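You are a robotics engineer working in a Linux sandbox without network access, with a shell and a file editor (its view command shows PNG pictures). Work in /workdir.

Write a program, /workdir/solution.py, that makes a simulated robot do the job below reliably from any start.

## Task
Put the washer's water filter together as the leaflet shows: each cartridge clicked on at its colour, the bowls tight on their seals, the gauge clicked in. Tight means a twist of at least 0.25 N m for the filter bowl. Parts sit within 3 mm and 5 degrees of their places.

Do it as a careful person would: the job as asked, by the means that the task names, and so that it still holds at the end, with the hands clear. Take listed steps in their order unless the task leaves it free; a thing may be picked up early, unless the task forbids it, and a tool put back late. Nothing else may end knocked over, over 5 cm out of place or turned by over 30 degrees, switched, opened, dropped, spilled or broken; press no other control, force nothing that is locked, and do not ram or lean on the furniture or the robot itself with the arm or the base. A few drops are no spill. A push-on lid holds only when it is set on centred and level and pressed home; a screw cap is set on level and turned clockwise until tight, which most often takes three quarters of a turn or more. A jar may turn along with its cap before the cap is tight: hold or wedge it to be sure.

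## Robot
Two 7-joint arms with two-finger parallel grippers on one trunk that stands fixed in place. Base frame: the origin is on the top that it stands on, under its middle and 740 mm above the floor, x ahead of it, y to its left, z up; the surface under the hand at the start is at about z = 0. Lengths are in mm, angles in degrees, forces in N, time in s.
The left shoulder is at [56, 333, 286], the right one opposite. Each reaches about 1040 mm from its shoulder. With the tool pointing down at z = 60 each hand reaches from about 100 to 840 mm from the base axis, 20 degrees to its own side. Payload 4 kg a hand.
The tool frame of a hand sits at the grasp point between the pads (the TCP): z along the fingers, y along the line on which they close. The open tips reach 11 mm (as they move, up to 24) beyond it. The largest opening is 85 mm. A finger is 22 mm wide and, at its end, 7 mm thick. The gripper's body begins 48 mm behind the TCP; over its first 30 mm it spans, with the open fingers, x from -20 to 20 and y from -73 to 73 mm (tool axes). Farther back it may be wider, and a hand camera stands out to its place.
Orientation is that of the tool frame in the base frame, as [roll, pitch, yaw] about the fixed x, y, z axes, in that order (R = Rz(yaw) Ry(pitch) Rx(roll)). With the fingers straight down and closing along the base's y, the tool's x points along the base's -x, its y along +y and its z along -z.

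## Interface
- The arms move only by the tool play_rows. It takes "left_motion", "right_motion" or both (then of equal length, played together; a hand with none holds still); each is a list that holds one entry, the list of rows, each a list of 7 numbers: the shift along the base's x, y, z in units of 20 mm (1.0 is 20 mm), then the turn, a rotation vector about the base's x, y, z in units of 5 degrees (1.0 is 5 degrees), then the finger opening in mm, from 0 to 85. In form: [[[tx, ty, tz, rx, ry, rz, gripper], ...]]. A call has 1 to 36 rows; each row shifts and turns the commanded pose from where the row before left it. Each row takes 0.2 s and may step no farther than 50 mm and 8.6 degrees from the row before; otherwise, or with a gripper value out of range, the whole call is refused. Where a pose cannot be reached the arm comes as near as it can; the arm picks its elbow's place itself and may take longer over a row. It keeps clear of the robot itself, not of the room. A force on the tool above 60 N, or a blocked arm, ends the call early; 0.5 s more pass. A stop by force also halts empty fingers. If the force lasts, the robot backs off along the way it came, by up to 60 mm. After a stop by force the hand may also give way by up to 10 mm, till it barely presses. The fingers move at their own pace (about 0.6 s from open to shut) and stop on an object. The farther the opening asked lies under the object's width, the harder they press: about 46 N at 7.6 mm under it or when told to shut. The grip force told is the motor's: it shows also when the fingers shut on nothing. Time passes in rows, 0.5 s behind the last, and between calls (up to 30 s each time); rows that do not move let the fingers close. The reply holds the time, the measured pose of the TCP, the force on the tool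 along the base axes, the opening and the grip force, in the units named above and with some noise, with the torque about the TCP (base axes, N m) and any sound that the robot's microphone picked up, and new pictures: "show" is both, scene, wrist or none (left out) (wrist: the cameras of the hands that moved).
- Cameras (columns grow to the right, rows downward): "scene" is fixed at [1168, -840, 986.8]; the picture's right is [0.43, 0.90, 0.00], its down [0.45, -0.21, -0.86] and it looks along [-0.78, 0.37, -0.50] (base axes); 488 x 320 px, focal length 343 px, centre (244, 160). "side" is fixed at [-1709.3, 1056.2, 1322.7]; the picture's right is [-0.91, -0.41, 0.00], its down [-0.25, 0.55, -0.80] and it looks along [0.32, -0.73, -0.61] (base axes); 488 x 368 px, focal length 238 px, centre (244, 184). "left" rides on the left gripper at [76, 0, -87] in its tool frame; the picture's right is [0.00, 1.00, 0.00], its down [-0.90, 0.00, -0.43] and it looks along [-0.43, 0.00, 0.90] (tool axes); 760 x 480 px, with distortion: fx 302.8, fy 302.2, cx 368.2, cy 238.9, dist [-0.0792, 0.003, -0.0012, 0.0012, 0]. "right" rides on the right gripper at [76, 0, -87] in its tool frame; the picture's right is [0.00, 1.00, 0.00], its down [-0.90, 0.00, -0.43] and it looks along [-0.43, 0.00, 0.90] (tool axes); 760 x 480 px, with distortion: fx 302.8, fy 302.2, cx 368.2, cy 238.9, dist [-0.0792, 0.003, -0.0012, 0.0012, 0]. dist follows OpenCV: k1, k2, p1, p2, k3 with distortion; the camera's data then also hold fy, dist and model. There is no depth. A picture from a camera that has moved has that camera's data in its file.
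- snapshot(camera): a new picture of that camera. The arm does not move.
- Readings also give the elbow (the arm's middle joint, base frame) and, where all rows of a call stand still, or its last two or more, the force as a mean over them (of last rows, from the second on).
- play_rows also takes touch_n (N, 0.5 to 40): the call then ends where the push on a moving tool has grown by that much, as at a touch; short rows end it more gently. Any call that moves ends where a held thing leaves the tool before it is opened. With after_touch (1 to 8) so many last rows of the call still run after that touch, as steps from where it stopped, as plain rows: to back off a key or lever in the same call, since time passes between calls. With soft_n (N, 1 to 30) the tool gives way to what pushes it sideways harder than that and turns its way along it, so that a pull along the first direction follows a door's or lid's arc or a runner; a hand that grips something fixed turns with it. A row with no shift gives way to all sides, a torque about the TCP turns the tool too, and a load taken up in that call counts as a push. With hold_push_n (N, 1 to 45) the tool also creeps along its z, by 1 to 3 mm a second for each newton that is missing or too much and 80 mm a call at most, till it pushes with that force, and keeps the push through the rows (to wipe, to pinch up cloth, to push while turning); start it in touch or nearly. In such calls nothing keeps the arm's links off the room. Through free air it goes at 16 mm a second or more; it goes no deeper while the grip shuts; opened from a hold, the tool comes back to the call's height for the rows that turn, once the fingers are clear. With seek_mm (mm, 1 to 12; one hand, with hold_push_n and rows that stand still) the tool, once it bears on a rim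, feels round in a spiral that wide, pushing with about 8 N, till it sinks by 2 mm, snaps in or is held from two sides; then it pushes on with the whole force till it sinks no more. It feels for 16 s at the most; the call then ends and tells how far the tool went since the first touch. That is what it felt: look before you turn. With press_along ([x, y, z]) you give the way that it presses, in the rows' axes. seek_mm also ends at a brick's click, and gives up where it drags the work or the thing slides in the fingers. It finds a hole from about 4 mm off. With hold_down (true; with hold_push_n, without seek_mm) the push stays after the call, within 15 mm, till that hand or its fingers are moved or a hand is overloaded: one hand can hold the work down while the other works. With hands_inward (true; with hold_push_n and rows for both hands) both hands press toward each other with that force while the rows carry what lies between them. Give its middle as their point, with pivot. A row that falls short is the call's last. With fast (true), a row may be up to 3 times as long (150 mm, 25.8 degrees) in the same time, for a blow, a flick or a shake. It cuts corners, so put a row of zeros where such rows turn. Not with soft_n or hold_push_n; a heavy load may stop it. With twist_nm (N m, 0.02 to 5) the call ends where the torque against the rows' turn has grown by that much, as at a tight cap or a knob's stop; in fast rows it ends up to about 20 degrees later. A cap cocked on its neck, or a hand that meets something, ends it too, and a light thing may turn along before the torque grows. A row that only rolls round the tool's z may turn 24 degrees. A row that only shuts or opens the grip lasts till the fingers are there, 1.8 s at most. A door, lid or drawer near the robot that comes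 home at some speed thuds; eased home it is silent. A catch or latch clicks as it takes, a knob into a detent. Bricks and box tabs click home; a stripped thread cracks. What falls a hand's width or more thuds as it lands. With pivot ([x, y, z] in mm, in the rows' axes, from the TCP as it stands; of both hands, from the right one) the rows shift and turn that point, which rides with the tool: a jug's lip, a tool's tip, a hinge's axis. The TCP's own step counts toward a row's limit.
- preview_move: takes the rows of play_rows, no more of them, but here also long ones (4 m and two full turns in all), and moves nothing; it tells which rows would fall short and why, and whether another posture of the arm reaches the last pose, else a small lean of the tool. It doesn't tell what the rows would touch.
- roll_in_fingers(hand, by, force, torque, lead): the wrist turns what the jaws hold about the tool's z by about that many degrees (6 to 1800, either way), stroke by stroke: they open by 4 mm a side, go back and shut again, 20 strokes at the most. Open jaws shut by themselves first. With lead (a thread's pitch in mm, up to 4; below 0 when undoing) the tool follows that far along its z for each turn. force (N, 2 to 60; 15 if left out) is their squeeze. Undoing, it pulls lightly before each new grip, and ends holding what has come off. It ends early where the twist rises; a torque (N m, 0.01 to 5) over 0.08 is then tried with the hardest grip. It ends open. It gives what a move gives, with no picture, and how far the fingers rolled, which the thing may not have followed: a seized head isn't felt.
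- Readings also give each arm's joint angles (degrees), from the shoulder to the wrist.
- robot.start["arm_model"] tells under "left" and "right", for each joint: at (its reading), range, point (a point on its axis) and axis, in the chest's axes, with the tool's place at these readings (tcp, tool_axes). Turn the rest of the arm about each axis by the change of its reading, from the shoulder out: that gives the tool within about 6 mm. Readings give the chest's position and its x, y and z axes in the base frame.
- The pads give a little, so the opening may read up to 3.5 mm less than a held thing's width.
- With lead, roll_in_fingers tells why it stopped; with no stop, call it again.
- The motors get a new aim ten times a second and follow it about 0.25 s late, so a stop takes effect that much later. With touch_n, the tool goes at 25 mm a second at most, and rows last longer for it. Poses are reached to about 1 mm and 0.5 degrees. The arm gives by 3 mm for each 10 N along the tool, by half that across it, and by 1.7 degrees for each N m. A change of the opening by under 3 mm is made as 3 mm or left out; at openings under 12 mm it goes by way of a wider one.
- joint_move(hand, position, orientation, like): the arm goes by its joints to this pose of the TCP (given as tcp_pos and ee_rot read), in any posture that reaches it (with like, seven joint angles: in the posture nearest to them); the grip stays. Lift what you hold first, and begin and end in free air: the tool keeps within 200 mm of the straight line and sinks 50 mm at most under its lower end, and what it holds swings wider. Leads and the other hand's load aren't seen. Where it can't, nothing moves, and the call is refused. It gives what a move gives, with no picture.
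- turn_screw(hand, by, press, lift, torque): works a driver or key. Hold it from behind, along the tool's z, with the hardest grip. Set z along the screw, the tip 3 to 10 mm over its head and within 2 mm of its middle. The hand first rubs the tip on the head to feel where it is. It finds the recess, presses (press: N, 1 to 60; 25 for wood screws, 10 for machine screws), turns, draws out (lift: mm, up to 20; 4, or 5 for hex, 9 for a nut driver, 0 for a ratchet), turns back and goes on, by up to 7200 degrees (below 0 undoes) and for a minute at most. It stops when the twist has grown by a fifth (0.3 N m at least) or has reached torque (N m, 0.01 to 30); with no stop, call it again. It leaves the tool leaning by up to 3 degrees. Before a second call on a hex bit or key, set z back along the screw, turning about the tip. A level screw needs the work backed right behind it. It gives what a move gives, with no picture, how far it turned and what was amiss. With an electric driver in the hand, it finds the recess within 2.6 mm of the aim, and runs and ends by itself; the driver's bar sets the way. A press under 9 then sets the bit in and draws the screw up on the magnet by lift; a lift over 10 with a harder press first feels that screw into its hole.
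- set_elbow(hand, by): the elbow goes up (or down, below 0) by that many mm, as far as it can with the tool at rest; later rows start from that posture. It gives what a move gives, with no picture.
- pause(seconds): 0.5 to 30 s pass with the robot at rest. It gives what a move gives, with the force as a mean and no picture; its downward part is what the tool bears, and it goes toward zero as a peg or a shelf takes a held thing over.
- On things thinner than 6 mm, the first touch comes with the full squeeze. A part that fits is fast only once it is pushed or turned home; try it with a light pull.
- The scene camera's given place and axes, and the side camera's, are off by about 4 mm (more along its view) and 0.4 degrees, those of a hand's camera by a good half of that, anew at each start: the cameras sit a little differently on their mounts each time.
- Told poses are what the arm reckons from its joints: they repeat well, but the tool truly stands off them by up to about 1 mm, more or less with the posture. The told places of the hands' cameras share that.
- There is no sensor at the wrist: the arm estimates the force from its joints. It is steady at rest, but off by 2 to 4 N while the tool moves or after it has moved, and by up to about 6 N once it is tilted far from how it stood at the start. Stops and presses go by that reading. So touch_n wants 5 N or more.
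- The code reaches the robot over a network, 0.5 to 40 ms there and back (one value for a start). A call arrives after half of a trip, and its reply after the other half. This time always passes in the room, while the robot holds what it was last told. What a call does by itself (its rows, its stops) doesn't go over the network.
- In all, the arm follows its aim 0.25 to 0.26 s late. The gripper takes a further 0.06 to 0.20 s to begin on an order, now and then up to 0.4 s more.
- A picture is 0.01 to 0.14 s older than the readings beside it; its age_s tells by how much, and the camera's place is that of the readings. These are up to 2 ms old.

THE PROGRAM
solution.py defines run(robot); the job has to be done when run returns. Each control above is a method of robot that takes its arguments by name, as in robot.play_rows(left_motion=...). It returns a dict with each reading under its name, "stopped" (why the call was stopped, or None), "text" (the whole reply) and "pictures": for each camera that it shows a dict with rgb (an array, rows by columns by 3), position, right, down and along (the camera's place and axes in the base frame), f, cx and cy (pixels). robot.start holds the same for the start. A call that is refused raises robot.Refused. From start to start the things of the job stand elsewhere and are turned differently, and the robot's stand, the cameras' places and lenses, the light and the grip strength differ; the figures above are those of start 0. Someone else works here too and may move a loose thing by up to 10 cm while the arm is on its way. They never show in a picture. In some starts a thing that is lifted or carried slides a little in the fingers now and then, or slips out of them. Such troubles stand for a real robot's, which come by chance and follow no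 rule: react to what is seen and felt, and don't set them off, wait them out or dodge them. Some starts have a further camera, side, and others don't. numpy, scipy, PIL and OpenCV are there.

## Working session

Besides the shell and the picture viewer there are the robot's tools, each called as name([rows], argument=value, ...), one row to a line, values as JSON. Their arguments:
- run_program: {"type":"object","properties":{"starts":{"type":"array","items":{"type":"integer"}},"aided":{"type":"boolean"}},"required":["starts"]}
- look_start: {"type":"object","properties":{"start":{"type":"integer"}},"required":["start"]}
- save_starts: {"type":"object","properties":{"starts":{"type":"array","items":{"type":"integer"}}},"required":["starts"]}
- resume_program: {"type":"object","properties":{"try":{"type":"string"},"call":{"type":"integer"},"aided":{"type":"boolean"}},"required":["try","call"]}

Start 0 reads:
time_s: 0.0
left_tcp_pos: [428.2, 334.5, 255.3]
left_ee_rot: [180.0, -0.1, -179.9]
left_contact_force: [-0.1, 0.0, 0.0]
left_ft_torque: [0.0, 0.0, 0.01]
left_width: 85.2
left_gripper_force: 0.0
left_joint angles: [-53.8, 34.1, -82.6, 102.0, 35.0, 76.0, 142.9]
left_elbow: [187.9, 523.2, 637.8]
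right_tcp_pos: [451.8, -86.0, 321.2]
right_ee_rot: [-180.0, 0.0, -180.0]
right_contact_force: [0.0, 0.0, -0.1]
right_ft_torque: [-0.02, 0.0, -0.01]
right_width: 85.2
right_gripper_force: 0.0
right_joint angles: [15.7, 23.1, -24.9, 77.1, 9.6, 81.9, 139.8]
right_elbow: [218.1, -291.9, 674.0]
chest position: [-0.0, -0.0, 285.8]
chest axes: [[1.0, 0.0, 0.0], [0.0, 1.0, 0.0], [0.0, 0.0, 1.0]]
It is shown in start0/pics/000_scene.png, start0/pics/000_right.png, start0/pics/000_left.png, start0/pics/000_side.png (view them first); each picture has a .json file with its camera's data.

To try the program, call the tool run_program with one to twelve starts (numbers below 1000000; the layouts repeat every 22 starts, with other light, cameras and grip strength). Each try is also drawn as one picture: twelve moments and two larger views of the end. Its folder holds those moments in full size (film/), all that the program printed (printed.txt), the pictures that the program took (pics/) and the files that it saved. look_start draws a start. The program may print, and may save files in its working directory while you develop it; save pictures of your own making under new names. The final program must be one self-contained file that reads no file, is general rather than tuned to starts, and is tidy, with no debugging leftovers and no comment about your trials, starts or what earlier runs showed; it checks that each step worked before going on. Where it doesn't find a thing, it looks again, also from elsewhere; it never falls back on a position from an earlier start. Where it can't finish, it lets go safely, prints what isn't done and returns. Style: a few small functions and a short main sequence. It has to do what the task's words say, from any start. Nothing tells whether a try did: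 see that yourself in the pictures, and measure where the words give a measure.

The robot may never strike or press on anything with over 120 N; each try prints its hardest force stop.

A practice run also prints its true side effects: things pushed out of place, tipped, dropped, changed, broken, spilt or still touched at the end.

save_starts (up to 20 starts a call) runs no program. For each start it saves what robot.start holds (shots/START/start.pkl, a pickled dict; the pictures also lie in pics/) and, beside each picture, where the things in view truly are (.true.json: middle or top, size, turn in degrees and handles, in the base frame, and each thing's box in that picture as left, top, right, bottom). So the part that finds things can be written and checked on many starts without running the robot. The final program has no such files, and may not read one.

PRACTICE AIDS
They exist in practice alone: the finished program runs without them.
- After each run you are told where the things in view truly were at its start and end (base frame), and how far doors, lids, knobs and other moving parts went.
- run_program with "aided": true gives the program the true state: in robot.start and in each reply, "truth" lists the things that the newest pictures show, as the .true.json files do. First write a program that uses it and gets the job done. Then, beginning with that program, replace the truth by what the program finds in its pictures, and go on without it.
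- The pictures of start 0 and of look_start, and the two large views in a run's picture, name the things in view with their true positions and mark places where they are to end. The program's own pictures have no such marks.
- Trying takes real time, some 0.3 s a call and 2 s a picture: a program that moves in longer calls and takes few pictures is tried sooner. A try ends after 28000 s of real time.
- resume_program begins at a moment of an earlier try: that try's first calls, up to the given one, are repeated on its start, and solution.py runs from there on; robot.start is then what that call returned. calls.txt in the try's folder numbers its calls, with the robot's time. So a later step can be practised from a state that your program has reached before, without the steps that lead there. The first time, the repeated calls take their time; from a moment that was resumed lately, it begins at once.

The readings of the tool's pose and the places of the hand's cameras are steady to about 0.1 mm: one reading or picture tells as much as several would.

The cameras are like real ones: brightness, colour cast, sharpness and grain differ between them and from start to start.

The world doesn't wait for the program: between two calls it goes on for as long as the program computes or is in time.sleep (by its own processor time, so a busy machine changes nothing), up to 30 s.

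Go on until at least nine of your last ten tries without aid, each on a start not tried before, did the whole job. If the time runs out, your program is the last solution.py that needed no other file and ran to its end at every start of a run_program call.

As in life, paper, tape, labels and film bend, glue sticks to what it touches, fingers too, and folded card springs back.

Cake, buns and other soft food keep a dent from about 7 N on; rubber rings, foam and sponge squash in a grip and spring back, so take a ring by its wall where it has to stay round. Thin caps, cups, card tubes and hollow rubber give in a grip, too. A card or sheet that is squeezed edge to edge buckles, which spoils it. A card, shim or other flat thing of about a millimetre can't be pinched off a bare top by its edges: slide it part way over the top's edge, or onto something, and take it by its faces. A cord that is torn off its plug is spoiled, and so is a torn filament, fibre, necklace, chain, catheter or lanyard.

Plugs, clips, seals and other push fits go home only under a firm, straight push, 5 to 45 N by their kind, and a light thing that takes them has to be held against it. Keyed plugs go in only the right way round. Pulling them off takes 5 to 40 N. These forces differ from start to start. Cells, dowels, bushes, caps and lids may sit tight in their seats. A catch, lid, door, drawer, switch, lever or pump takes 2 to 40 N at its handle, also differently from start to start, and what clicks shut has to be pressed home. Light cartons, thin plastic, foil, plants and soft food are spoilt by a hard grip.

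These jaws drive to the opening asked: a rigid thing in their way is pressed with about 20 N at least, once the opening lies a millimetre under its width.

```bash
cd /workdir; ls -laR . | head -50; for f in start0/pics/*.json; do echo $f; cat $f; echo; done; nproc; python3 -c "import cv2, numpy, scipy; print(cv2.__version__, numpy.__version__, scipy.__version__)"
```

```text
.:
total 16
drwxr-xr-x  4 agent agent 4096 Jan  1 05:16 .
drwxr-xr-x 22 root  root  4096 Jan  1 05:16 ..
drwxr-xr-x  2 agent agent 4096 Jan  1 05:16 pics
drwxr-xr-x  3 agent agent 4096 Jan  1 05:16 start0

./pics:
total 8
drwxr-xr-x 2 agent agent 4096 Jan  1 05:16 .
drwxr-xr-x 4 agent agent 4096 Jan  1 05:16 ..

./start0:
total 12
drwxr-xr-x 3 agent agent 4096 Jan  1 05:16 .
drwxr-xr-x 4 agent agent 4096 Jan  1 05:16 ..
drwxr-xr-x 2 agent agent 4096 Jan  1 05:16 pics

./start0/pics:
total 1408
drwxr-xr-x 2 agent agent   4096 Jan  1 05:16 .
drwxr-xr-x 3 agent agent   4096 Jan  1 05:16 ..
-rw-r--r-- 1 agent agent    269 Jan  1  1970 000_left.json
-rw-r--r-- 1 agent agent 434937 Jan  1  1970 000_left.png
-rw-r--r-- 1 agent agent    268 Jan  1  1970 000_right.json
-rw-r--r-- 1 agent agent 418726 Jan  1  1970 000_right.png
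-rw-r--r-- 1 agent agent    193 Jan  1  1970 000_scene.json
-rw-r--r-- 1 agent agent 271615 Jan  1  1970 000_scene.png
-rw-r--r-- 1 agent agent    199 Jan  1  1970 000_side.json
-rw-r--r-- 1 agent agent 281503 Jan  1  1970 000_side.png
start0/pics/000_left.json
{"position": [352.6, 334.7, 342.5], "right": [-0.0017, 1.0, 0.0002], "down": [0.9036, 0.0014, 0.4286], "along": [0.4286, 0.001, -0.9036], "f": 302.8, "cx": 368.2, "cy": 238.9, "fy": 302.2, "dist": [-0.0792, 0.003, -0.0012, 0.0012, 0], "model": "radial", "age_s": 0.034}
start0/pics/000_right.json
{"position": [375.9, -85.4, 407.8], "right": [0.0003, 1.0, -0.0007], "down": [0.9029, 0.0, 0.4298], "along": [0.4299, -0.0008, -0.9029], "f": 302.8, "cx": 368.2, "cy": 238.9, "fy": 302.2, "dist": [-0.0792, 0.003, -0.0012, 0.0012, 0], "model": "radial", "age_s": 0.048}
start0/pics/000_scene.json
{"position": [1168.0, -840.0, 986.8], "right": [0.4257, 0.9049, 0.0], "down": [0.4548, -0.214, -0.8645], "along": [-0.7823, 0.368, -0.5026], "f": 342.8, "cx": 244.0, "cy": 160.0, "age_s": 0.04}
start0/pics/000_side.json
{"position": [-1709.3, 1056.2, 1322.7], "right": [-0.913, -0.4079, 0.0], "down": [-0.2472, 0.5532, -0.7955], "along": [0.3245, -0.7263, -0.6059], "f": 238.4, "cx": 244.0, "cy": 184.0, "age_s": 0.031}
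2
4.12.0 2.3.5 1.16.1
```

View /workdir/start0/pics/000_scene.png

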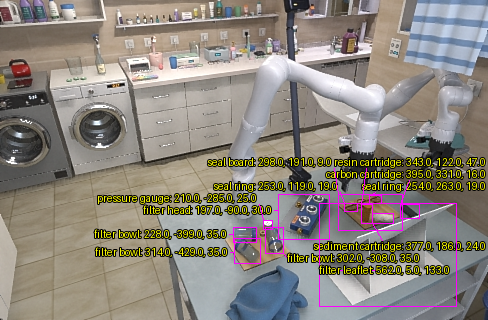

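View /workdir/start0/pics/000_right.png

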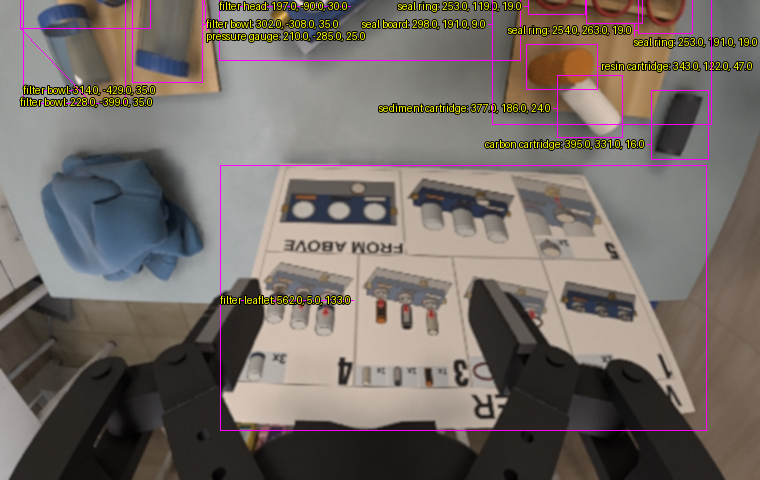

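View /workdir/start0/pics/000_left.png

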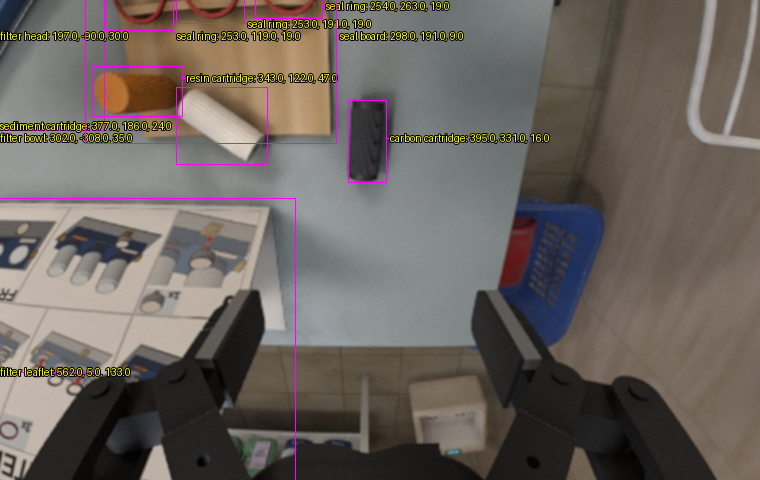

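View /workdir/start0/pics/000_side.png

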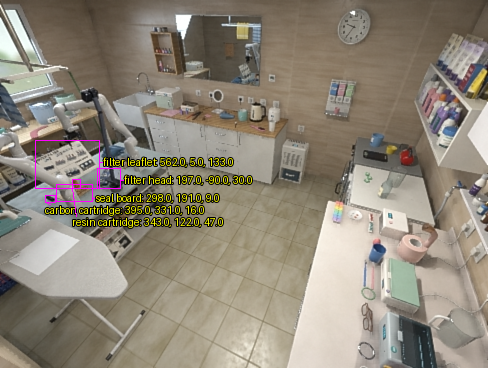

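save_starts(starts=[0,1,2,3,4,5,6,7,8,9,10])

```text
shots/0: start.pkl, pics/000_scene.true.json, pics/000_right.true.json, pics/000_left.true.json, pics/000_side.true.json
shots/1: start.pkl, pics/000_scene.true.json, pics/000_right.true.json, pics/000_left.true.json, pics/000_side.true.json
shots/2: start.pkl, pics/000_scene.true.json, pics/000_right.true.json, pics/000_left.true.json, pics/000_side.true.json
shots/3: start.pkl, pics/000_scene.true.json, pics/000_right.true.json, pics/000_left.true.json, pics/000_side.true.json
shots/4: start.pkl, pics/000_scene.true.json, pics/000_right.true.json, pics/000_left.true.json, pics/000_side.true.json
shots/5: start.pkl, pics/000_scene.true.json, pics/000_right.true.json, pics/000_left.true.json, pics/000_side.true.json
shots/6: start.pkl, pics/000_scene.true.json, pics/000_right.true.json, pics/000_left.true.json, pics/000_side.true.json
shots/7: start.pkl, pics/000_scene.true.json, pics/000_right.true.json, pics/000_left.true.json, pics/000_side.true.json
shots/8: start.pkl, pics/000_scene.true.json, pics/000_right.true.json, pics/000_left.true.json, pics/000_side.true.json
shots/9: start.pkl, pics/000_scene.true.json, pics/000_right.true.json, pics/000_left.true.json, pics/000_side.true.json
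shots/10: start.pkl, pics/000_scene.true.json, pics/000_right.true.json, pics/000_left.true.json, pics/000_side.true.json
```

```bash
cd /workdir; ls shots/0 shots/0/pics; cat shots/0/pics/000_scene.true.json; echo; python3 -c "
import pickle
s=pickle.load(open('shots/0/start.pkl','rb'))
for k,v in s.items():
    if k=='pictures':
        for c,p in v.items(): print(c,{a:(b.shape if hasattr(b,'shape') else b) for a,b in p.items()})
    else: print(k,':',v)
"
```

```text
shots/0:
pics
start.pkl

shots/0/pics:
000_left.json
000_left.png
000_left.true.json
000_right.json
000_right.png
000_right.true.json
000_scene.json
000_scene.png
000_scene.true.json
000_side.json
000_side.png
000_side.true.json
{"time_s": 0.0, "things": [{"name": "filter head", "centre": [197.0, -90.0, 30.0], "size": [276.0, 140.0, 60.0], "yaw": -55.0, "tilt": 0, "foot_top_z": [0.0, 60.0], "box": [278, 194, 329, 239]}, {"name": "seal ring", "centre": [254.0, 263.0, 19.0], "size": [55.0, 55.0, 4.0], "yaw": -91.0, "tilt": 0, "foot_top_z": [17.0, 21.0], "box": [369, 195, 381, 203]}, {"name": "seal ring", "centre": [253.0, 191.0, 19.0], "size": [55.0, 55.0, 4.0], "yaw": -91.0, "tilt": 0, "foot_top_z": [17.0, 21.0]}, {"name": "seal ring", "centre": [253.0, 119.0, 19.0], "size": [55.0, 55.0, 4.0], "yaw": -91.0, "tilt": 0, "foot_top_z": [17.0, 21.0], "box": [344, 203, 357, 211]}, {"name": "sediment cartridge", "centre": [377.0, 186.0, 24.0], "size": [32.0, 32.0, 78.0], "yaw": 144.0, "tilt": 90, "foot_top_z": [3.0, 46.0], "box": [372, 213, 393, 223]}, {"name": "filter bowl", "centre": [302.0, -308.0, 35.0], "size": [54.0, 54.0, 90.0], "yaw": 163.0, "tilt": 90, "foot_top_z": [8.0, 62.0], "box": [265, 227, 283, 253]}, {"name": "carbon cartridge", "centre": [395.0, 331.0, 16.0], "size": [32.0, 32.0, 78.0], "yaw":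 86.0, "tilt": 90, "foot_top_z": [-2.0, 34.0], "box": [400, 204, 419, 218]}, {"name": "filter bowl", "centre": [314.0, -429.0, 35.0], "size": [54.0, 54.0, 90.0], "yaw": 26.0, "tilt": 90, "foot_top_z": [8.0, 62.0], "box": [234, 238, 260, 263]}, {"name": "resin cartridge", "centre": [343.0, 122.0, 47.0], "size": [32.0, 32.0, 78.0], "yaw": -91.0, "tilt": 0, "foot_top_z": [8.0, 86.0], "box": [361, 204, 372, 223]}, {"name": "filter bowl", "centre": [228.0, -399.0, 35.0], "size": [54.0, 54.0, 90.0], "yaw": -113.0, "tilt": 90, "foot_top_z": [8.0, 62.0], "box": [233, 227, 256, 242]}, {"name": "pressure gauge", "centre": [210.0, -285.0, 25.0], "size": [38.0, 38.0, 33.0], "yaw": 88.0, "tilt": 0, "foot_top_z": [8.0, 41.0], "box": [263, 220, 272, 229]}, {"name": "filter leaflet", "centre": [562.0, 5.0, 133.0], "size": [420.0, 193.0, 265.0], "yaw": -92.0, "tilt": 0, "foot_top_z": [0.0, 265.0], "box": [319, 203, 456, 306]}, {"name": "seal board", "centre": [298.0, 191.0, 9.0], "size": [210.0, 180.0, 17.0], "yaw": -91.0, "tilt": 0, "foot_top_z": [0.0, 17.0], "box": [338, 194, 402, 230]}]}
stopped : None
text : time_s: 0.0
left_tcp_pos: [428.2, 334.5, 255.3]
left_ee_rot: [180.0, -0.1, -179.9]
left_contact_force: [-0.1, 0.0, 0.0]
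left_ft_torque: [0.0, 0.0, 0.01]
left_width: 85.2
left_gripper_force: 0.0
left_joint angles: [-53.8, 34.1, -82.6, 102.0, 35.0, 76.0, 142.9]
left_elbow: [187.9, 523.2, 637.8]
right_tcp_pos: [451.8, -86.0, 321.2]
right_ee_rot: [-180.0, 0.0, -180.0]
right_contact_force: [0.0, 0.0, -0.1]
right_ft_torque: [-0.02, 0.0, -0.01]
right_width: 85.2
right_gripper_force: 0.0
right_joint angles: [15.7, 23.1, -24.9, 77.1, 9.6, 81.9, 139.8]
right_elbow: [218.1, -291.9, 674.0]
chest position: [-0.0, -0.0, 285.8]
chest axes: [[1.0, 0.0, 0.0], [0.0, 1.0, 0.0], [0.0, 0.0, 1.0]]
time_s : 0.0
left_tcp_pos : [428.2, 334.5, 255.3]
left_ee_rot : [180.0, -0.1, -179.9]
left_contact_force : [-0.1, 0.0, 0.0]
left_ft_torque : [0.0, 0.0, 0.01]
left_width : 85.2
left_gripper_force : 0.0
left_joint angles : [-53.8, 34.1, -82.6, 102.0, 35.0, 76.0, 142.9]
left_elbow : [187.9, 523.2, 637.8]
right_tcp_pos : [451.8, -86.0, 321.2]
right_ee_rot : [-180.0, 0.0, -180.0]
right_contact_force : [0.0, 0.0, -0.1]
right_ft_torque : [-0.02, 0.0, -0.01]
right_width : 85.2
right_gripper_force : 0.0
right_joint angles : [15.7, 23.1, -24.9, 77.1, 9.6, 81.9, 139.8]
right_elbow : [218.1, -291.9, 674.0]
chest position : [-0.0, -0.0, 285.8]
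chest axes : [[1.0, 0.0, 0.0], [0.0, 1.0, 0.0], [0.0, 0.0, 1.0]]
scene {'position': (3,), 'right': (3,), 'down': (3,), 'along': (3,), 'f': 342.8, 'cx': 244.0, 'cy': 160.0, 'age_s': 0.04, 'rgb': (320, 488, 3)}
right {'position': (3,), 'right': (3,), 'down': (3,), 'along': (3,), 'f': 302.8, 'cx': 368.2, 'cy': 238.9, 'fy': 302.2, 'dist': (5,), 'model': 'radial', 'age_s': 0.048, 'rgb': (480, 760, 3)}
left {'position': (3,), 'right': (3,), 'down': (3,), 'along': (3,), 'f': 302.8, 'cx': 368.2, 'cy': 238.9, 'fy': 302.2, 'dist': (5,), 'model': 'radial', 'age_s': 0.034, 'rgb': (480, 760, 3)}
side {'position': (3,), 'right': (3,), 'down': (3,), 'along': (3,), 'f': 238.4, 'cx': 244.0, 'cy': 184.0, 'age_s': 0.031, 'rgb': (368, 488, 3)}
arm_model : {'left': {'at': [-53.78, 34.12, -82.59, 102.02, 34.97, 76.03, 142.93], 'range': [[-175.0, 175.0], [-126.0, 126.0], [-175.0, 175.0], [2.0, 145.0], [-175.0, 175.0], [-117.0, 117.0], [-175.0, 175.0]], 'point': [[60.0, 330.0, -128.3], [55.7, 333.2, 0.0], [120.2, 432.2, 174.2], [187.5, 522.7, 351.9], [346.7, 396.4, 304.8], [428.7, 334.5, 279.0], [428.3, 334.5, 111.6]], 'axis': [[0.0, 0.0, -1.0], [-0.8068, 0.5908, 0.0], [0.3314, 0.4526, 0.8279], [0.381, 0.7385, -0.5563], [0.7752, -0.5831, -0.2431], [0.601, 0.7992, -0.0003], [-0.0016, 0.0007, -1.0]], 'slides': [False, False, False, False, False, False, False], 'tcp': [428.1, 334.6, -30.5], 'tool_axes': [[-1.0, -0.0022, 0.0016], [-0.0022, 1.0, 0.0007], [-0.0016, 0.0007, -1.0]]}, 'right': {'at': [15.69, 23.09, -24.9, 77.06, 9.6, 81.91, 139.82], 'range': [[-175.0, 175.0], [-126.0, 126.0], [-175.0, 175.0], [2.0, 145.0], [-175.0, 175.0], [-117.0, 117.0], [-175.0, 175.0]], 'point': [[60.0, -330.0, -128.3], [61.5, -335.2, 0.0], [142.6, -319.0, 193.6], [218.1, -291.8, 388.1], [371.9, -153.8, 359.8], [451.9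, -86.0, 344.9], [451.8, -85.8, 177.5]], 'axis': [[0.0, 0.0, 1.0], [-0.2704, 0.9628, 0.0], [-0.3776, -0.1061, -0.9199], [-0.6182, 0.7685, 0.1652], [-0.7565, -0.6387, 0.1408], [-0.6451, 0.7641, 0.0], [0.0001, 0.0, 1.0]], 'slides': [False, False, False, False, False, False, False], 'tcp': [451.7, -85.8, 35.4], 'tool_axes': [[-1.0, 0.0, 0.0001], [0.0, 1.0, 0.0], [-0.0001, 0.0, -1.0]]}}
```

```bash
cd /workdir; mkdir -p tmp; cat > tmp/sheet.py <<'E'
import pickle, json, cv2, numpy as np, glob, sys
ids=[int(a) for a in sys.argv[1:]]
for i in ids:
    s=pickle.load(open(f'shots/{i}/start.pkl','rb'))
    print('==',i,s['left_tcp_pos'],s['left_ee_rot'],s['right_tcp_pos'],s['right_ee_rot'],s['chest position'],list(s['pictures']), s['pictures']['scene']['position'], s['pictures']['scene']['f'],s['pictures']['left']['f'], s['pictures']['left']['rgb'].shape,s['pictures']['scene']['rgb'].shape)
    T={}
    for f in glob.glob(f'shots/{i}/pics/*.true.json'):
        for t in json.load(open(f))['things']:
            T[(t['name'],tuple(t['centre']))]=t
    for k in sorted(T): t=T[k]; print('   ',t['name'],t['centre'],t['size'],t['yaw'],t['tilt'],t['foot_top_z'],{a:b for a,b in t.items() if a not in('name','centre','size','yaw','tilt','foot_top_z','box')})
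E
python3 tmp/sheet.py 0 1 2 3 4 5 6 7 8 9 10
```

```text
== 0 [428.2, 334.5, 255.3] [180.0, -0.1, -179.9] [451.8, -86.0, 321.2] [-180.0, 0.0, -180.0] [-0.0, -0.0, 285.8] ['scene', 'right', 'left', 'side'] [1168.  -840.   986.8] 342.8 302.8 (480, 760, 3) (320, 488, 3)
    carbon cartridge [395.0, 331.0, 16.0] [32.0, 32.0, 78.0] 86.0 90 [-2.0, 34.0] {}
    filter bowl [228.0, -399.0, 35.0] [54.0, 54.0, 90.0] -113.0 90 [8.0, 62.0] {}
    filter bowl [302.0, -308.0, 35.0] [54.0, 54.0, 90.0] 163.0 90 [8.0, 62.0] {}
    filter bowl [314.0, -429.0, 35.0] [54.0, 54.0, 90.0] 26.0 90 [8.0, 62.0] {}
    filter head [197.0, -90.0, 30.0] [276.0, 140.0, 60.0] -55.0 0 [0.0, 60.0] {}
    filter leaflet [562.0, 5.0, 133.0] [420.0, 193.0, 265.0] -92.0 0 [0.0, 265.0] {}
    pressure gauge [210.0, -285.0, 25.0] [38.0, 38.0, 33.0] 88.0 0 [8.0, 41.0] {}
    resin cartridge [343.0, 122.0, 47.0] [32.0, 32.0, 78.0] -91.0 0 [8.0, 86.0] {}
    seal board [298.0, 191.0, 9.0] [210.0, 180.0, 17.0] -91.0 0 [0.0, 17.0] {}
    seal ring [253.0, 119.0, 19.0] [55.0, 55.0, 4.0] -91.0 0 [17.0, 21.0] {}
    seal ring [253.0, 191.0, 19.0] [55.0, 55.0, 4.0] -91.0 0 [17.0, 21.0] {}
    seal ring [254.0, 263.0, 19.0] [55.0, 55.0, 4.0] -91.0 0 [17.0, 21.0] {}
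    sediment cartridge [377.0, 186.0, 24.0] [32.0, 32.0, 78.0] 144.0 90 [3.0, 46.0] {}
== 1 [436.9, 142.4, 288.7] [180.0, 0.0, 180.0] [416.0, -196.3, 360.1] [180.0, 0.0, 180.0] [-0.0, -0.1, 285.8] ['scene', 'right', 'left', 'side'] [  826.8 -1148.2   574.9] 232.6 302.8 (480, 760, 3) (320, 488, 3)
    carbon cartridge [391.0, 214.0, 16.0] [32.0, 32.0, 78.0] -80.0 90 [0.0, 32.0] {}
    filter bowl [189.0, -472.0, 32.0] [54.0, 54.0, 90.0] 123.0 83 [-7.0, 71.0] {}
    filter bowl [405.0, -488.0, 32.0] [54.0, 54.0, 90.0] 34.0 98 [-9.0, 73.0] {}
    filter bowl [427.0, -353.0, 27.0] [54.0, 54.0, 90.0] 10.0 90 [-9.0, 64.0] {}
    filter head [205.0, -132.0, 30.0] [276.0, 140.0, 60.0] 12.0 0 [0.0, 60.0] {}
    filter leaflet [559.0, -134.0, 133.0] [420.0, 193.0, 265.0] -92.0 0 [0.0, 265.0] {}
    pressure gauge [196.0, -355.0, 17.0] [38.0, 38.0, 33.0] -173.0 0 [0.0, 33.0] {}
    resin cartridge [328.0, 64.0, 47.0] [32.0, 32.0, 78.0] -88.0 0 [8.0, 86.0] {}
    seal board [280.0, 130.0, 9.0] [210.0, 180.0, 17.0] -88.0 0 [0.0, 17.0] {}
    seal ring [233.0, 200.0, 19.0] [55.0, 55.0, 4.0] -88.0 0 [17.0, 21.0] {}
    seal ring [235.0, 128.0, 19.0] [55.0, 55.0, 4.0] -88.0 0 [17.0, 21.0] {}
    seal ring [238.0, 56.0, 19.0] [55.0, 55.0, 4.0] -88.0 0 [17.0, 21.0] {}
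    sediment cartridge [304.0, 127.0, 24.0] [32.0, 32.0, 78.0] 107.0 90 [8.0, 40.0] {}
== 2 [394.9, 373.9, 310.9] [-180.0, 0.1, 179.9] [369.2, -72.4, 350.5] [-179.9, -0.1, 180.0] [0.2, -0.0, 285.7] ['scene', 'right', 'left', 'side'] [  612.6 -1703.7  1162.5] 304.7 302.8 (480, 760, 3) (320, 488, 3)
    carbon cartridge [442.0, 250.0, 16.0] [32.0, 32.0, 78.0] 134.0 90 [-3.0, 35.0] {}
    filter bowl [209.0, -394.0, 35.0] [54.0, 54.0, 90.0] 98.0 90 [8.0, 62.0] {}
    filter bowl [342.0, -410.0, 35.0] [54.0, 54.0, 90.0] -58.0 90 [8.0, 62.0] {}
    filter bowl [380.0, -329.0, 35.0] [54.0, 54.0, 90.0] 99.0 90 [8.0, 62.0] {}
    filter head [230.0, -39.0, 30.0] [276.0, 140.0, 60.0] -52.0 0 [0.0, 60.0] {}
    filter leaflet [573.0, -9.0, 133.0] [420.0, 193.0, 265.0] -86.0 0 [0.0, 265.0] {}
    pressure gauge [223.0, -287.0, 25.0] [38.0, 38.0, 33.0] 21.0 0 [8.0, 41.0] {}
    resin cartridge [357.0, 176.0, 24.0] [32.0, 32.0, 78.0] -150.0 90 [7.0, 42.0] {}
    seal board [284.0, 246.0, 9.0] [210.0, 180.0, 17.0] -87.0 0 [0.0, 17.0] {}
    seal ring [235.0, 316.0, 19.0] [55.0, 55.0, 4.0] -87.0 0 [17.0, 21.0] {}
    seal ring [239.0, 244.0, 19.0] [55.0, 55.0, 4.0] -87.0 0 [17.0, 21.0] {}
    seal ring [242.0, 172.0, 19.0] [55.0, 55.0, 4.0] -87.0 0 [17.0, 21.0] {}
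    sediment cartridge [454.0, 204.0, 16.0] [32.0, 32.0, 78.0] 149.0 90 [-4.0, 36.0] {}
== 3 [530.4, 485.5, 268.8] [180.0, 0.0, -179.9] [374.1, -44.1, 298.9] [179.9, 0.1, 180.0] [-0.1, -0.0, 285.7] ['scene', 'right', 'left', 'side'] [ 728.1 -285.4 1356.6] 243.8 302.8 (480, 760, 3) (320, 488, 3)
    bowl board [311.0, -308.0, 11.0] [200.0, 180.0, 22.0] -105.0 0 [0.0, 22.0] {}
    carbon cartridge [375.0, 330.0, 24.0] [32.0, 32.0, 78.0] 49.0 90 [5.0, 43.0] {}
    filter bowl [255.0, -344.0, 53.0] [54.0, 54.0, 90.0] -105.0 0 [8.0, 98.0] {}
    filter bowl [343.0, -397.0, 35.0] [54.0, 54.0, 90.0] -176.0 90 [8.0, 62.0] {}
    filter bowl [368.0, -272.0, 53.0] [54.0, 54.0, 90.0] -105.0 0 [8.0, 98.0] {}
    filter head [269.0, -25.0, 30.0] [276.0, 140.0, 60.0] -13.0 0 [0.0, 60.0] {}
    filter leaflet [554.0, 33.0, 133.0] [420.0, 193.0, 265.0] -93.0 0 [0.0, 265.0] {}
    pressure gauge [196.0, -313.0, 17.0] [38.0, 38.0, 33.0] 78.0 0 [0.0, 33.0] {}
    resin cartridge [373.0, 136.0, 21.0] [32.0, 32.0, 78.0] -158.0 83 [-7.0, 48.0] {}
    seal board [307.0, 264.0, 9.0] [210.0, 180.0, 17.0] -86.0 0 [0.0, 17.0] {}
    seal ring [257.0, 332.0, 19.0] [55.0, 55.0, 4.0] -86.0 0 [17.0, 21.0] {}
    seal ring [262.0, 260.0, 19.0] [55.0, 55.0, 4.0] -86.0 0 [17.0, 21.0] {}
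    seal ring [268.0, 188.0, 19.0] [55.0, 55.0, 4.0] -86.0 0 [17.0, 21.0] {}
    sediment cartridge [352.0, 267.0, 47.0] [32.0, 32.0, 78.0] -86.0 0 [8.0, 86.0] {}
== 4 [419.9, 346.7, 349.7] [-180.0, 0.1, -179.9] [376.7, -8.3, 333.5] [180.0, 0.1, -180.0] [-0.1, 0.0, 285.7] ['scene', 'right', 'left', 'side'] [  771.5 -1234.8   603.4] 241.6 302.8 (480, 760, 3) (320, 488, 3)
    carbon cartridge [396.0, 314.0, 24.0] [32.0, 32.0, 78.0] 79.0 90 [8.0, 40.0] {}
    filter bowl [204.0, -359.0, 35.0] [54.0, 54.0, 90.0] 33.0 90 [8.0, 62.0] {}
    filter bowl [376.0, -236.0, 35.0] [54.0, 54.0, 90.0] 54.0 90 [8.0, 62.0] {}
    filter bowl [416.0, -342.0, 27.0] [54.0, 54.0, 90.0] -7.0 90 [-2.0, 57.0] {}
    filter head [260.0, -1.0, 30.0] [276.0, 140.0, 60.0] -27.0 0 [0.0, 60.0] {}
    filter leaflet [576.0, -19.0, 133.0] [420.0, 193.0, 265.0] -91.0 0 [0.0, 265.0] {}
    pressure gauge [235.0, -228.0, 25.0] [38.0, 38.0, 33.0] 25.0 0 [8.0, 41.0] {}
    resin cartridge [313.0, 176.0, 24.0] [32.0, 32.0, 78.0] 97.0 90 [8.0, 41.0] {}
    seal board [301.0, 261.0, 9.0] [210.0, 180.0, 17.0] -98.0 0 [0.0, 17.0] {}
    seal ring [246.0, 196.0, 19.0] [55.0, 55.0, 4.0] -98.0 0 [17.0, 21.0] {}
    seal ring [257.0, 267.0, 19.0] [55.0, 55.0, 4.0] -98.0 0 [17.0, 21.0] {}
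    seal ring [267.0, 338.0, 19.0] [55.0, 55.0, 4.0] -98.0 0 [17.0, 21.0] {}
    sediment cartridge [468.0, 192.0, 16.0] [32.0, 32.0, 78.0] 161.0 90 [-2.0, 35.0] {}
== 5 [532.0, 446.3, 262.6] [180.0, 0.0, 180.0] [498.9, -335.0, 262.4] [-180.0, 0.0, 180.0] [-0.1, -0.0, 285.8] ['scene', 'right', 'left', 'side'] [  471.5 -1821.8  1400.6] 324.3 302.8 (480, 760, 3) (320, 488, 3)Traceback (most recent call last):
  File "/workdir/tmp/sheet.py", line 10, in <module>
    for k in sorted(T): t=T[k]; print('   ',t['name'],t['centre'],t['size'],t['yaw'],t['tilt'],t['foot_top_z'],{a:b for a,b in t.items() if a not in('name','centre','size','yaw','tilt','foot_top_z','box')})
                                                                  ~^^^^^^^^
KeyError: 'size'
```

```bash
cd /workdir; sed -i "s/t\['size'\],t\['yaw'\],t\['tilt'\],t\['foot_top_z'\]/t.get('size'),t.get('yaw'),t.get('tilt'),t.get('foot_top_z')/" tmp/sheet.py; python3 tmp/sheet.py 5 6 7 8 9 10
python3 - <<'E'
import pickle, cv2, numpy as np
ims=[]
for i in range(11):
    s=pickle.load(open(f'shots/{i}/start.pkl','rb'))
    ims.append(s['pictures']['scene']['rgb'][:,:,::-1])
ims.append(np.zeros_like(ims[0]))
cv2.imwrite('tmp/scenes.png',np.vstack([np.hstack(ims[i:i+3]) for i in range(0,12,3)]))
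E
```

```text
== 5 [532.0, 446.3, 262.6] [180.0, 0.0, 180.0] [498.9, -335.0, 262.4] [-180.0, 0.0, 180.0] [-0.1, -0.0, 285.8] ['scene', 'right', 'left', 'side'] [  471.5 -1821.8  1400.6] 324.3 302.8 (480, 760, 3) (320, 488, 3)
    blue shorts [539.0, -399.0, 33.0] None None None None {'corners': [[446.0, -325.0, 34.0], [501.0, -549.0, 2.0], [620.0, -523.0, 3.0], [593.0, -294.0, 1.0]], 'top_z': 115.0, 'own_corners': [[493.0, -389.0, 1.0], [502.0, -519.0, 1.0], [607.0, -517.0, 6.0], [632.0, -369.0, 2.0]], 'lies_open': 0.18, 'neck': [559.0, -475.0, 1.0]}
    bowl board [276.0, -295.0, 11.0] [200.0, 180.0, 22.0] -89.0 0 [0.0, 22.0] {}
    carbon cartridge [349.0, 332.0, 24.0] [32.0, 32.0, 78.0] 157.0 91 [5.0, 44.0] {}
    filter bowl [144.0, -324.0, 27.0] [54.0, 54.0, 90.0] -179.0 90 [-4.0, 58.0] {}
    filter bowl [341.0, -377.0, 35.0] [54.0, 54.0, 90.0] 16.0 90 [8.0, 62.0] {}
    filter bowl [365.0, -276.0, 35.0] [54.0, 54.0, 90.0] -98.0 90 [8.0, 62.0] {}
    filter head [272.0, -81.0, 30.0] [276.0, 140.0, 60.0] -11.0 0 [0.0, 60.0] {}
    filter leaflet [570.0, -50.0, 133.0] [420.0, 193.0, 265.0] -85.0 0 [0.0, 265.0] {}
    pressure gauge [261.0, -257.0, 25.0] [38.0, 38.0, 33.0] -176.0 0 [8.0, 41.0] {}
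    resin cartridge [367.0, 172.0, 24.0] [32.0, 32.0, 78.0] 108.0 90 [2.0, 47.0] {}
    seal board [287.0, 242.0, 9.0] [210.0, 180.0, 17.0] -87.0 0 [0.0, 17.0] {}
    seal ring [238.0, 311.0, 19.0] [55.0, 55.0, 4.0] -87.0 0 [17.0, 21.0] {}
    seal ring [242.0, 239.0, 19.0] [55.0, 55.0, 4.0] -87.0 0 [17.0, 21.0] {}
    seal ring [247.0, 167.0, 19.0] [55.0, 55.0, 4.0] -87.0 0 [17.0, 21.0] {}
    sediment cartridge [332.0, 244.0, 47.0] [32.0, 32.0, 78.0] -87.0 0 [8.0, 86.0] {}
== 6 [455.2, 297.2, 313.4] [-179.9, 0.1, -179.9] [371.9, -55.6, 305.5] [180.0, 0.1, 180.0] [-0.0, 0.1, 285.8] ['scene', 'right', 'left', 'side'] [-95.    1.9 806.1] 236.2 302.8 (480, 760, 3) (320, 488, 3)
    bowl board [286.0, -359.0, 11.0] [200.0, 180.0, 22.0] -87.0 0 [0.0, 22.0] {}
    carbon cartridge [360.0, 284.0, 24.0] [32.0, 32.0, 78.0] -88.0 91 [1.0, 47.0] {}
    filter bowl [248.0, -381.0, 35.0] [54.0, 54.0, 90.0] -6.0 90 [-1.0, 72.0] {}
    filter bowl [329.0, -376.0, 35.0] [54.0, 54.0, 90.0] 134.0 90 [-3.0, 74.0] {}
    filter bowl [434.0, -315.0, 27.0] [54.0, 54.0, 90.0] -31.0 90 [-11.0, 66.0] {}
    filter head [194.0, -82.0, 30.0] [276.0, 140.0, 60.0] 84.0 0 [0.0, 60.0] {}
    filter leaflet [574.0, -19.0, 133.0] [420.0, 193.0, 265.0] -87.0 0 [0.0, 265.0] {}
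    pressure gauge [253.0, -279.0, 25.0] [38.0, 38.0, 33.0] -81.0 0 [8.0, 41.0] {}
    resin cartridge [348.0, 94.0, 24.0] [32.0, 32.0, 78.0] 54.0 90 [5.0, 43.0] {}
    seal board [285.0, 195.0, 9.0] [210.0, 180.0, 17.0] -90.0 0 [0.0, 17.0] {}
    seal ring [240.0, 123.0, 19.0] [55.0, 55.0, 4.0] -90.0 0 [17.0, 21.0] {}
    seal ring [240.0, 195.0, 19.0] [55.0, 55.0, 4.0] -90.0 0 [17.0, 21.0] {}
    seal ring [240.0, 267.0, 19.0] [55.0, 55.0, 4.0] -90.0 0 [17.0, 21.0] {}
    sediment cartridge [432.0, 148.0, 16.0] [32.0, 32.0, 78.0] 144.0 90 [-5.0, 37.0] {}
== 7 [465.6, 280.4, 262.4] [180.0, 0.0, -180.0] [375.0, -31.1, 354.4] [-180.0, 0.0, 180.0] [-0.1, 0.0, 286.0] ['scene', 'right', 'left', 'side'] [1084.6 -213.7 1241.1] 297.7 302.8 (480, 760, 3) (320, 488, 3)
    carbon cartridge [492.0, 209.0, 16.0] [32.0, 32.0, 78.0] -29.0 90 [-7.0, 39.0] {}
    filter bowl [204.0, -416.0, 34.0] [54.0, 54.0, 90.0] 38.0 90 [1.0, 68.0] {}
    filter bowl [280.0, -351.0, 35.0] [54.0, 54.0, 90.0] 98.0 90 [-1.0, 72.0] {}
    filter bowl [410.0, -377.0, 27.0] [54.0, 54.0, 90.0] -21.0 90 [-5.0, 60.0] {}
    filter head [233.0, -38.0, 30.0] [276.0, 140.0, 60.0] 27.0 0 [0.0, 60.0] {}
    filter leaflet [548.0, -53.0, 133.0] [420.0, 193.0, 265.0] -92.0 0 [0.0, 265.0] {}
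    pressure gauge [202.0, -345.0, 25.0] [38.0, 38.0, 33.0] 25.0 0 [8.0, 41.0] {}
    resin cartridge [423.0, 105.0, 16.0] [32.0, 32.0, 78.0] 142.0 90 [-3.0, 35.0] {}
    seal board [280.0, 236.0, 9.0] [210.0, 180.0, 17.0] -91.0 0 [0.0, 17.0] {}
    seal ring [234.0, 164.0, 19.0] [55.0, 55.0, 4.0] -91.0 0 [17.0, 21.0] {}
    seal ring [235.0, 236.0, 19.0] [55.0, 55.0, 4.0] -91.0 0 [17.0, 21.0] {}
    seal ring [235.0, 308.0, 19.0] [55.0, 55.0, 4.0] -91.0 0 [17.0, 21.0] {}
    sediment cartridge [305.0, 225.0, 24.0] [32.0, 32.0, 78.0] 59.0 90 [8.0, 40.0] {}
== 8 [438.0, 596.5, 282.7] [180.0, 0.1, -180.0] [375.7, 18.4, 261.5] [-180.0, 0.0, -180.0] [0.1, -0.1, 285.7] ['scene', 'right', 'left', 'side'] [  709.4 -1218.6   771.9] 251.3 302.8 (480, 760, 3) (320, 488, 3)
    bowl board [285.0, -265.0, 11.0] [200.0, 180.0, 22.0] -90.0 0 [0.0, 22.0] {}
    carbon cartridge [363.0, 401.0, 24.0] [32.0, 32.0, 78.0] 171.0 90 [8.0, 40.0] {}
    filter bowl [240.0, -315.0, 53.0] [54.0, 54.0, 90.0] -90.0 0 [8.0, 98.0] {}
    filter bowl [313.0, -216.0, 35.0] [54.0, 54.0, 90.0] 47.0 90 [-3.0, 74.0] {}
    filter bowl [396.0, -275.0, 32.0] [54.0, 54.0, 90.0] -41.0 97 [-8.0, 71.0] {}
    filter head [273.0, 84.0, 30.0] [276.0, 140.0, 60.0] 0.0 0 [0.0, 60.0] {}
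    filter leaflet [546.0, 15.0, 133.0] [420.0, 193.0, 265.0] -84.0 0 [0.0, 265.0] {}
    iron [140.0, 820.0, 215.0] [280.0, 115.0, 151.0] 70.0 0 [139.0, 291.0] {'handles': [[143.0, 829.0, 268.0]]}
    pressure gauge [170.0, -216.0, 19.0] [38.0, 38.0, 33.0] -90.0 90 [-8.0, 45.0] {}
    resin cartridge [403.0, 230.0, 16.0] [32.0, 32.0, 78.0] -12.0 90 [-5.0, 38.0] {}
    seal board [281.0, 313.0, 9.0] [210.0, 180.0, 17.0] -95.0 0 [0.0, 17.0] {}
    seal ring [230.0, 245.0, 19.0] [55.0, 55.0, 4.0] -95.0 0 [17.0, 21.0] {}
    seal ring [236.0, 317.0, 19.0] [55.0, 55.0, 4.0] -95.0 0 [17.0, 21.0] {}
    seal ring [242.0, 389.0, 19.0] [55.0, 55.0, 4.0] -95.0 0 [17.0, 21.0] {}
    sediment cartridge [326.0, 279.0, 24.0] [32.0, 32.0, 78.0] 100.0 90 [8.0, 40.0] {}
== 9 [442.1, 126.7, 308.6] [180.0, 0.1, 179.9] [478.1, -259.4, 303.7] [179.9, 0.1, -180.0] [-0.0, -0.1, 285.8] ['scene', 'right', 'left', 'side'] [  862.5 -1574.6   989. ] 312.3 302.8 (480, 760, 3) (320, 488, 3)
    blue shorts [539.0, -499.0, 33.0] None None None None {'corners': [[446.0, -425.0, 34.0], [502.0, -648.0, 2.0], [620.0, -622.0, 3.0], [593.0, -393.0, 1.0]], 'top_z': 115.0, 'own_corners': [[493.0, -489.0, 1.0], [502.0, -619.0, 1.0], [607.0, -617.0, 6.0], [632.0, -469.0, 2.0]], 'lies_open': 0.18, 'neck': [559.0, -575.0, 1.0]}
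    bowl board [323.0, -435.0, 11.0] [200.0, 180.0, 22.0] -90.0 0 [0.0, 22.0] {}
    carbon cartridge [394.0, 236.0, 16.0] [32.0, 32.0, 78.0] 91.0 90 [0.0, 32.0] {}
    filter bowl [216.0, -511.0, 33.0] [54.0, 54.0, 90.0] -150.0 83 [0.0, 66.0] {}
    filter bowl [307.0, -357.0, 35.0] [54.0, 54.0, 90.0] 10.0 90 [8.0, 62.0] {}
    filter bowl [372.0, -515.0, 35.0] [54.0, 54.0, 90.0] 36.0 90 [8.0, 62.0] {}
    filter head [210.0, -131.0, 30.0] [276.0, 140.0, 60.0] -17.0 0 [0.0, 60.0] {}
    filter leaflet [582.0, -163.0, 133.0] [420.0, 193.0, 265.0] -89.0 0 [0.0, 265.0] {}
    pressure gauge [216.0, -358.0, 17.0] [38.0, 38.0, 33.0] 80.0 0 [0.0, 33.0] {}
    resin cartridge [311.0, 49.0, 24.0] [32.0, 32.0, 78.0] 79.0 90 [4.0, 44.0] {}
    seal board [285.0, 145.0, 9.0] [210.0, 180.0, 17.0] -90.0 0 [0.0, 17.0] {}
    seal ring [240.0, 73.0, 19.0] [55.0, 55.0, 4.0] -90.0 0 [17.0, 21.0] {}
    seal ring [240.0, 145.0, 19.0] [55.0, 55.0, 4.0] -90.0 0 [17.0, 21.0] {}
    seal ring [240.0, 217.0, 19.0] [55.0, 55.0, 4.0] -90.0 0 [17.0, 21.0] {}
    sediment cartridge [395.0, 113.0, 21.0] [32.0, 32.0, 78.0] 58.0 97 [-5.0, 46.0] {}
== 10 [441.6, 315.6, 335.7] [179.8, 0.0, -179.9] [457.6, -47.2, 252.8] [179.9, 0.0, -179.9] [0.1, -0.0, 285.6] ['scene', 'right', 'left', 'side'] [  523.8 -1676.8   454.8] 251.7 302.8 (480, 760, 3) (320, 488, 3)
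    blue shorts [539.0, -399.0, 33.0] None None None None {'corners': [[449.0, -327.0, 33.0], [502.0, -548.0, 2.0], [620.0, -523.0, 3.0], [593.0, -293.0, 1.0]], 'top_z': 115.0, 'own_corners': [[493.0, -389.0, 1.0], [502.0, -519.0, 1.0], [607.0, -517.0, 6.0], [632.0, -369.0, 2.0]], 'lies_open': 0.18, 'neck': [559.0, -475.0, 1.0]}
    bowl board [271.0, -329.0, 11.0] [200.0, 180.0, 22.0] -85.0 0 [0.0, 22.0] {}
    carbon cartridge [357.0, 313.0, 47.0] [32.0, 32.0, 78.0] -103.0 0 [8.0, 86.0] {}
    filter bowl [231.0, -383.0, 53.0] [54.0, 54.0, 90.0] -85.0 0 [8.0, 98.0] {}
    filter bowl [321.0, -353.0, 35.0] [54.0, 54.0, 90.0] -172.0 90 [1.0, 69.0] {}
    filter bowl [437.0, -276.0, 27.0] [54.0, 54.0, 90.0] -18.0 90 [-8.0, 63.0] {}
    filter head [222.0, -48.0, 30.0] [276.0, 140.0, 60.0] -7.0 0 [0.0, 60.0] {}
    filter leaflet [549.0, 57.0, 133.0] [420.0, 193.0, 265.0] -88.0 0 [0.0, 265.0] {}
    pressure gauge [182.0, -247.0, 25.0] [38.0, 38.0, 33.0] -32.0 0 [8.0, 41.0] {}
    resin cartridge [394.0, 136.0, 16.0] [32.0, 32.0, 78.0] 55.0 90 [0.0, 32.0] {}
    seal board [297.0, 257.0, 9.0] [210.0, 180.0, 17.0] -103.0 0 [0.0, 17.0] {}
    seal ring [237.0, 198.0, 19.0] [55.0, 55.0, 4.0] -103.0 0 [17.0, 21.0] {}
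    seal ring [253.0, 268.0, 19.0] [55.0, 55.0, 4.0] -103.0 0 [17.0, 21.0] {}
    seal ring [270.0, 338.0, 19.0] [55.0, 55.0, 4.0] -103.0 0 [17.0, 21.0] {}
    sediment cartridge [435.0, 231.0, 16.0] [32.0, 32.0, 78.0] -178.0 90 [-5.0, 38.0] {}
```

View /workdir/tmp/scenes.png

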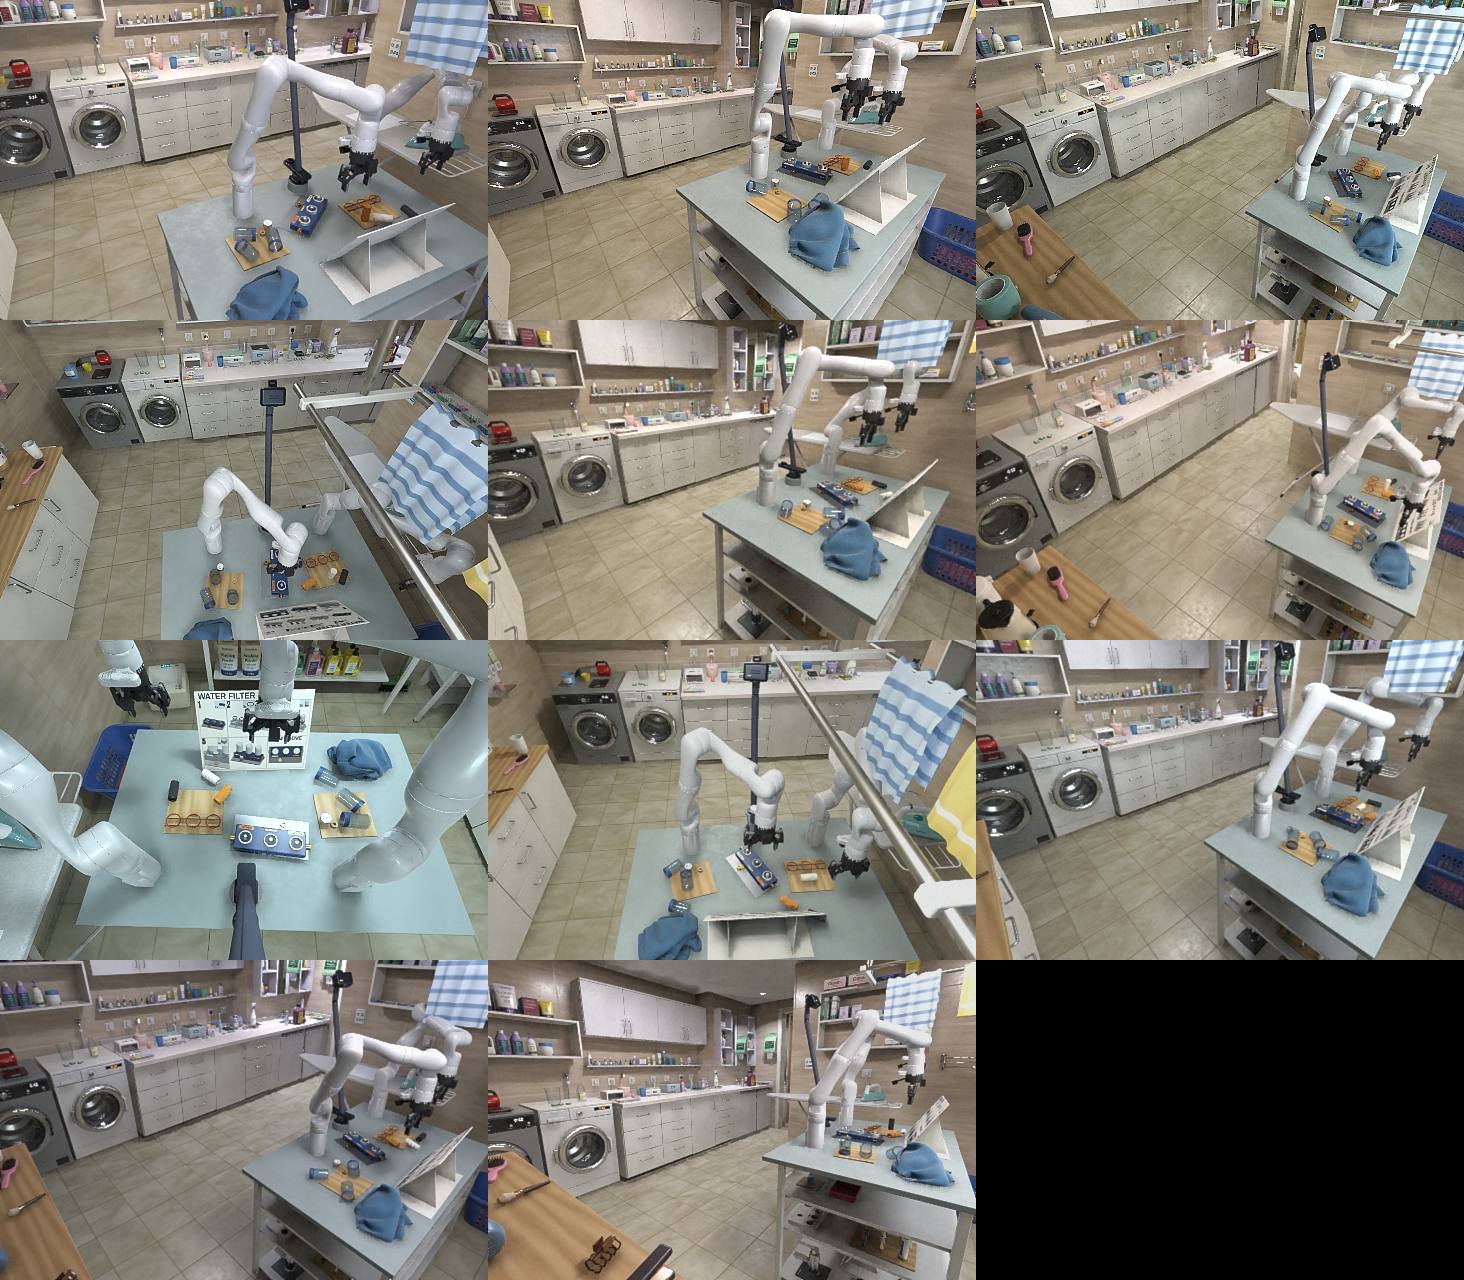

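```bash
cd /workdir; cat > solution.py <<'E'
import numpy as np, pickle
from scipy.spatial.transform import Rotation as Rot

DOWN = np.diag([-1.0, 1.0, -1.0])
def rz(a): return Rot.from_euler('z', a, degrees=True).as_matrix()
def ry(a): return Rot.from_euler('y', a, degrees=True).as_matrix()
def rx(a): return Rot.from_euler('x', a, degrees=True).as_matrix()
S={}
def pose(h):
    r=S['r']
    return np.array(r[h+'_tcp_pos'],float), Rot.from_euler('xyz', r[h+'_ee_rot'], degrees=True).as_matrix()
def go(robot,h,p,R,w=85,**k):
    p0,R0=pose(h)
    d=np.array(p)-p0; v=Rot.from_matrix(R@R0.T).as_rotvec(degrees=True)
    n=int(max(1,np.ceil(np.linalg.norm(d)/35),np.ceil(np.linalg.norm(v)/8)))
    row=list(d/n/20)+list(v/n/5)+[w]
    r=robot.play_rows(**{h+'_motion':[[row]*n]},**k); S['r']=r
    print(r['text']); print('want',p)
    return r
def run(robot):
    S['r']=robot.start
    T=robot.start['truth']; print(T)
    g=lambda n:[t for t in T if t['name']==n]
    L=g('filter leaflet')[0]['centre']
    H=g('filter head')[0]['centre']
    go(robot,'left',[350,450,300],DOWN)
    for dy,z,x in ((-100,200,420),(0,200,420),(100,200,420),(100,300,450),(0,300,450),(-100,300,450)):
        go(robot,'right',[x,L[1]+dy,z],ry(-35)@DOWN)
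        robot.snapshot(camera='right')
    go(robot,'right',[H[0]+20,H[1],250],ry(20)@DOWN); robot.snapshot(camera='right')
    go(robot,'right',[H[0]+50,H[1],130],ry(10)@DOWN); robot.snapshot(camera='right')
    go(robot,'right',[H[0]+0,H[1],110],ry(-20)@DOWN); robot.snapshot(camera='right')
    go(robot,'right',[300,-350,250],ry(20)@DOWN); robot.snapshot(camera='right')
    go(robot,'right',[320,-350,130],ry(10)@DOWN); robot.snapshot(camera='right')
    go(robot,'right',[230,-330,100],ry(-20)@DOWN); robot.snapshot(camera='right')
    go(robot,'right',[300,-350,300],DOWN)
    go(robot,'left',[320,220,250],ry(20)@DOWN); robot.snapshot(camera='left')
    go(robot,'left',[320,200,130],ry(10)@DOWN); robot.snapshot(camera='left')
    go(robot,'left',[270,200,60],ry(-20)@DOWN); r=robot.snapshot(camera='left')
    print(r)
E
```

```text
(no output)
```

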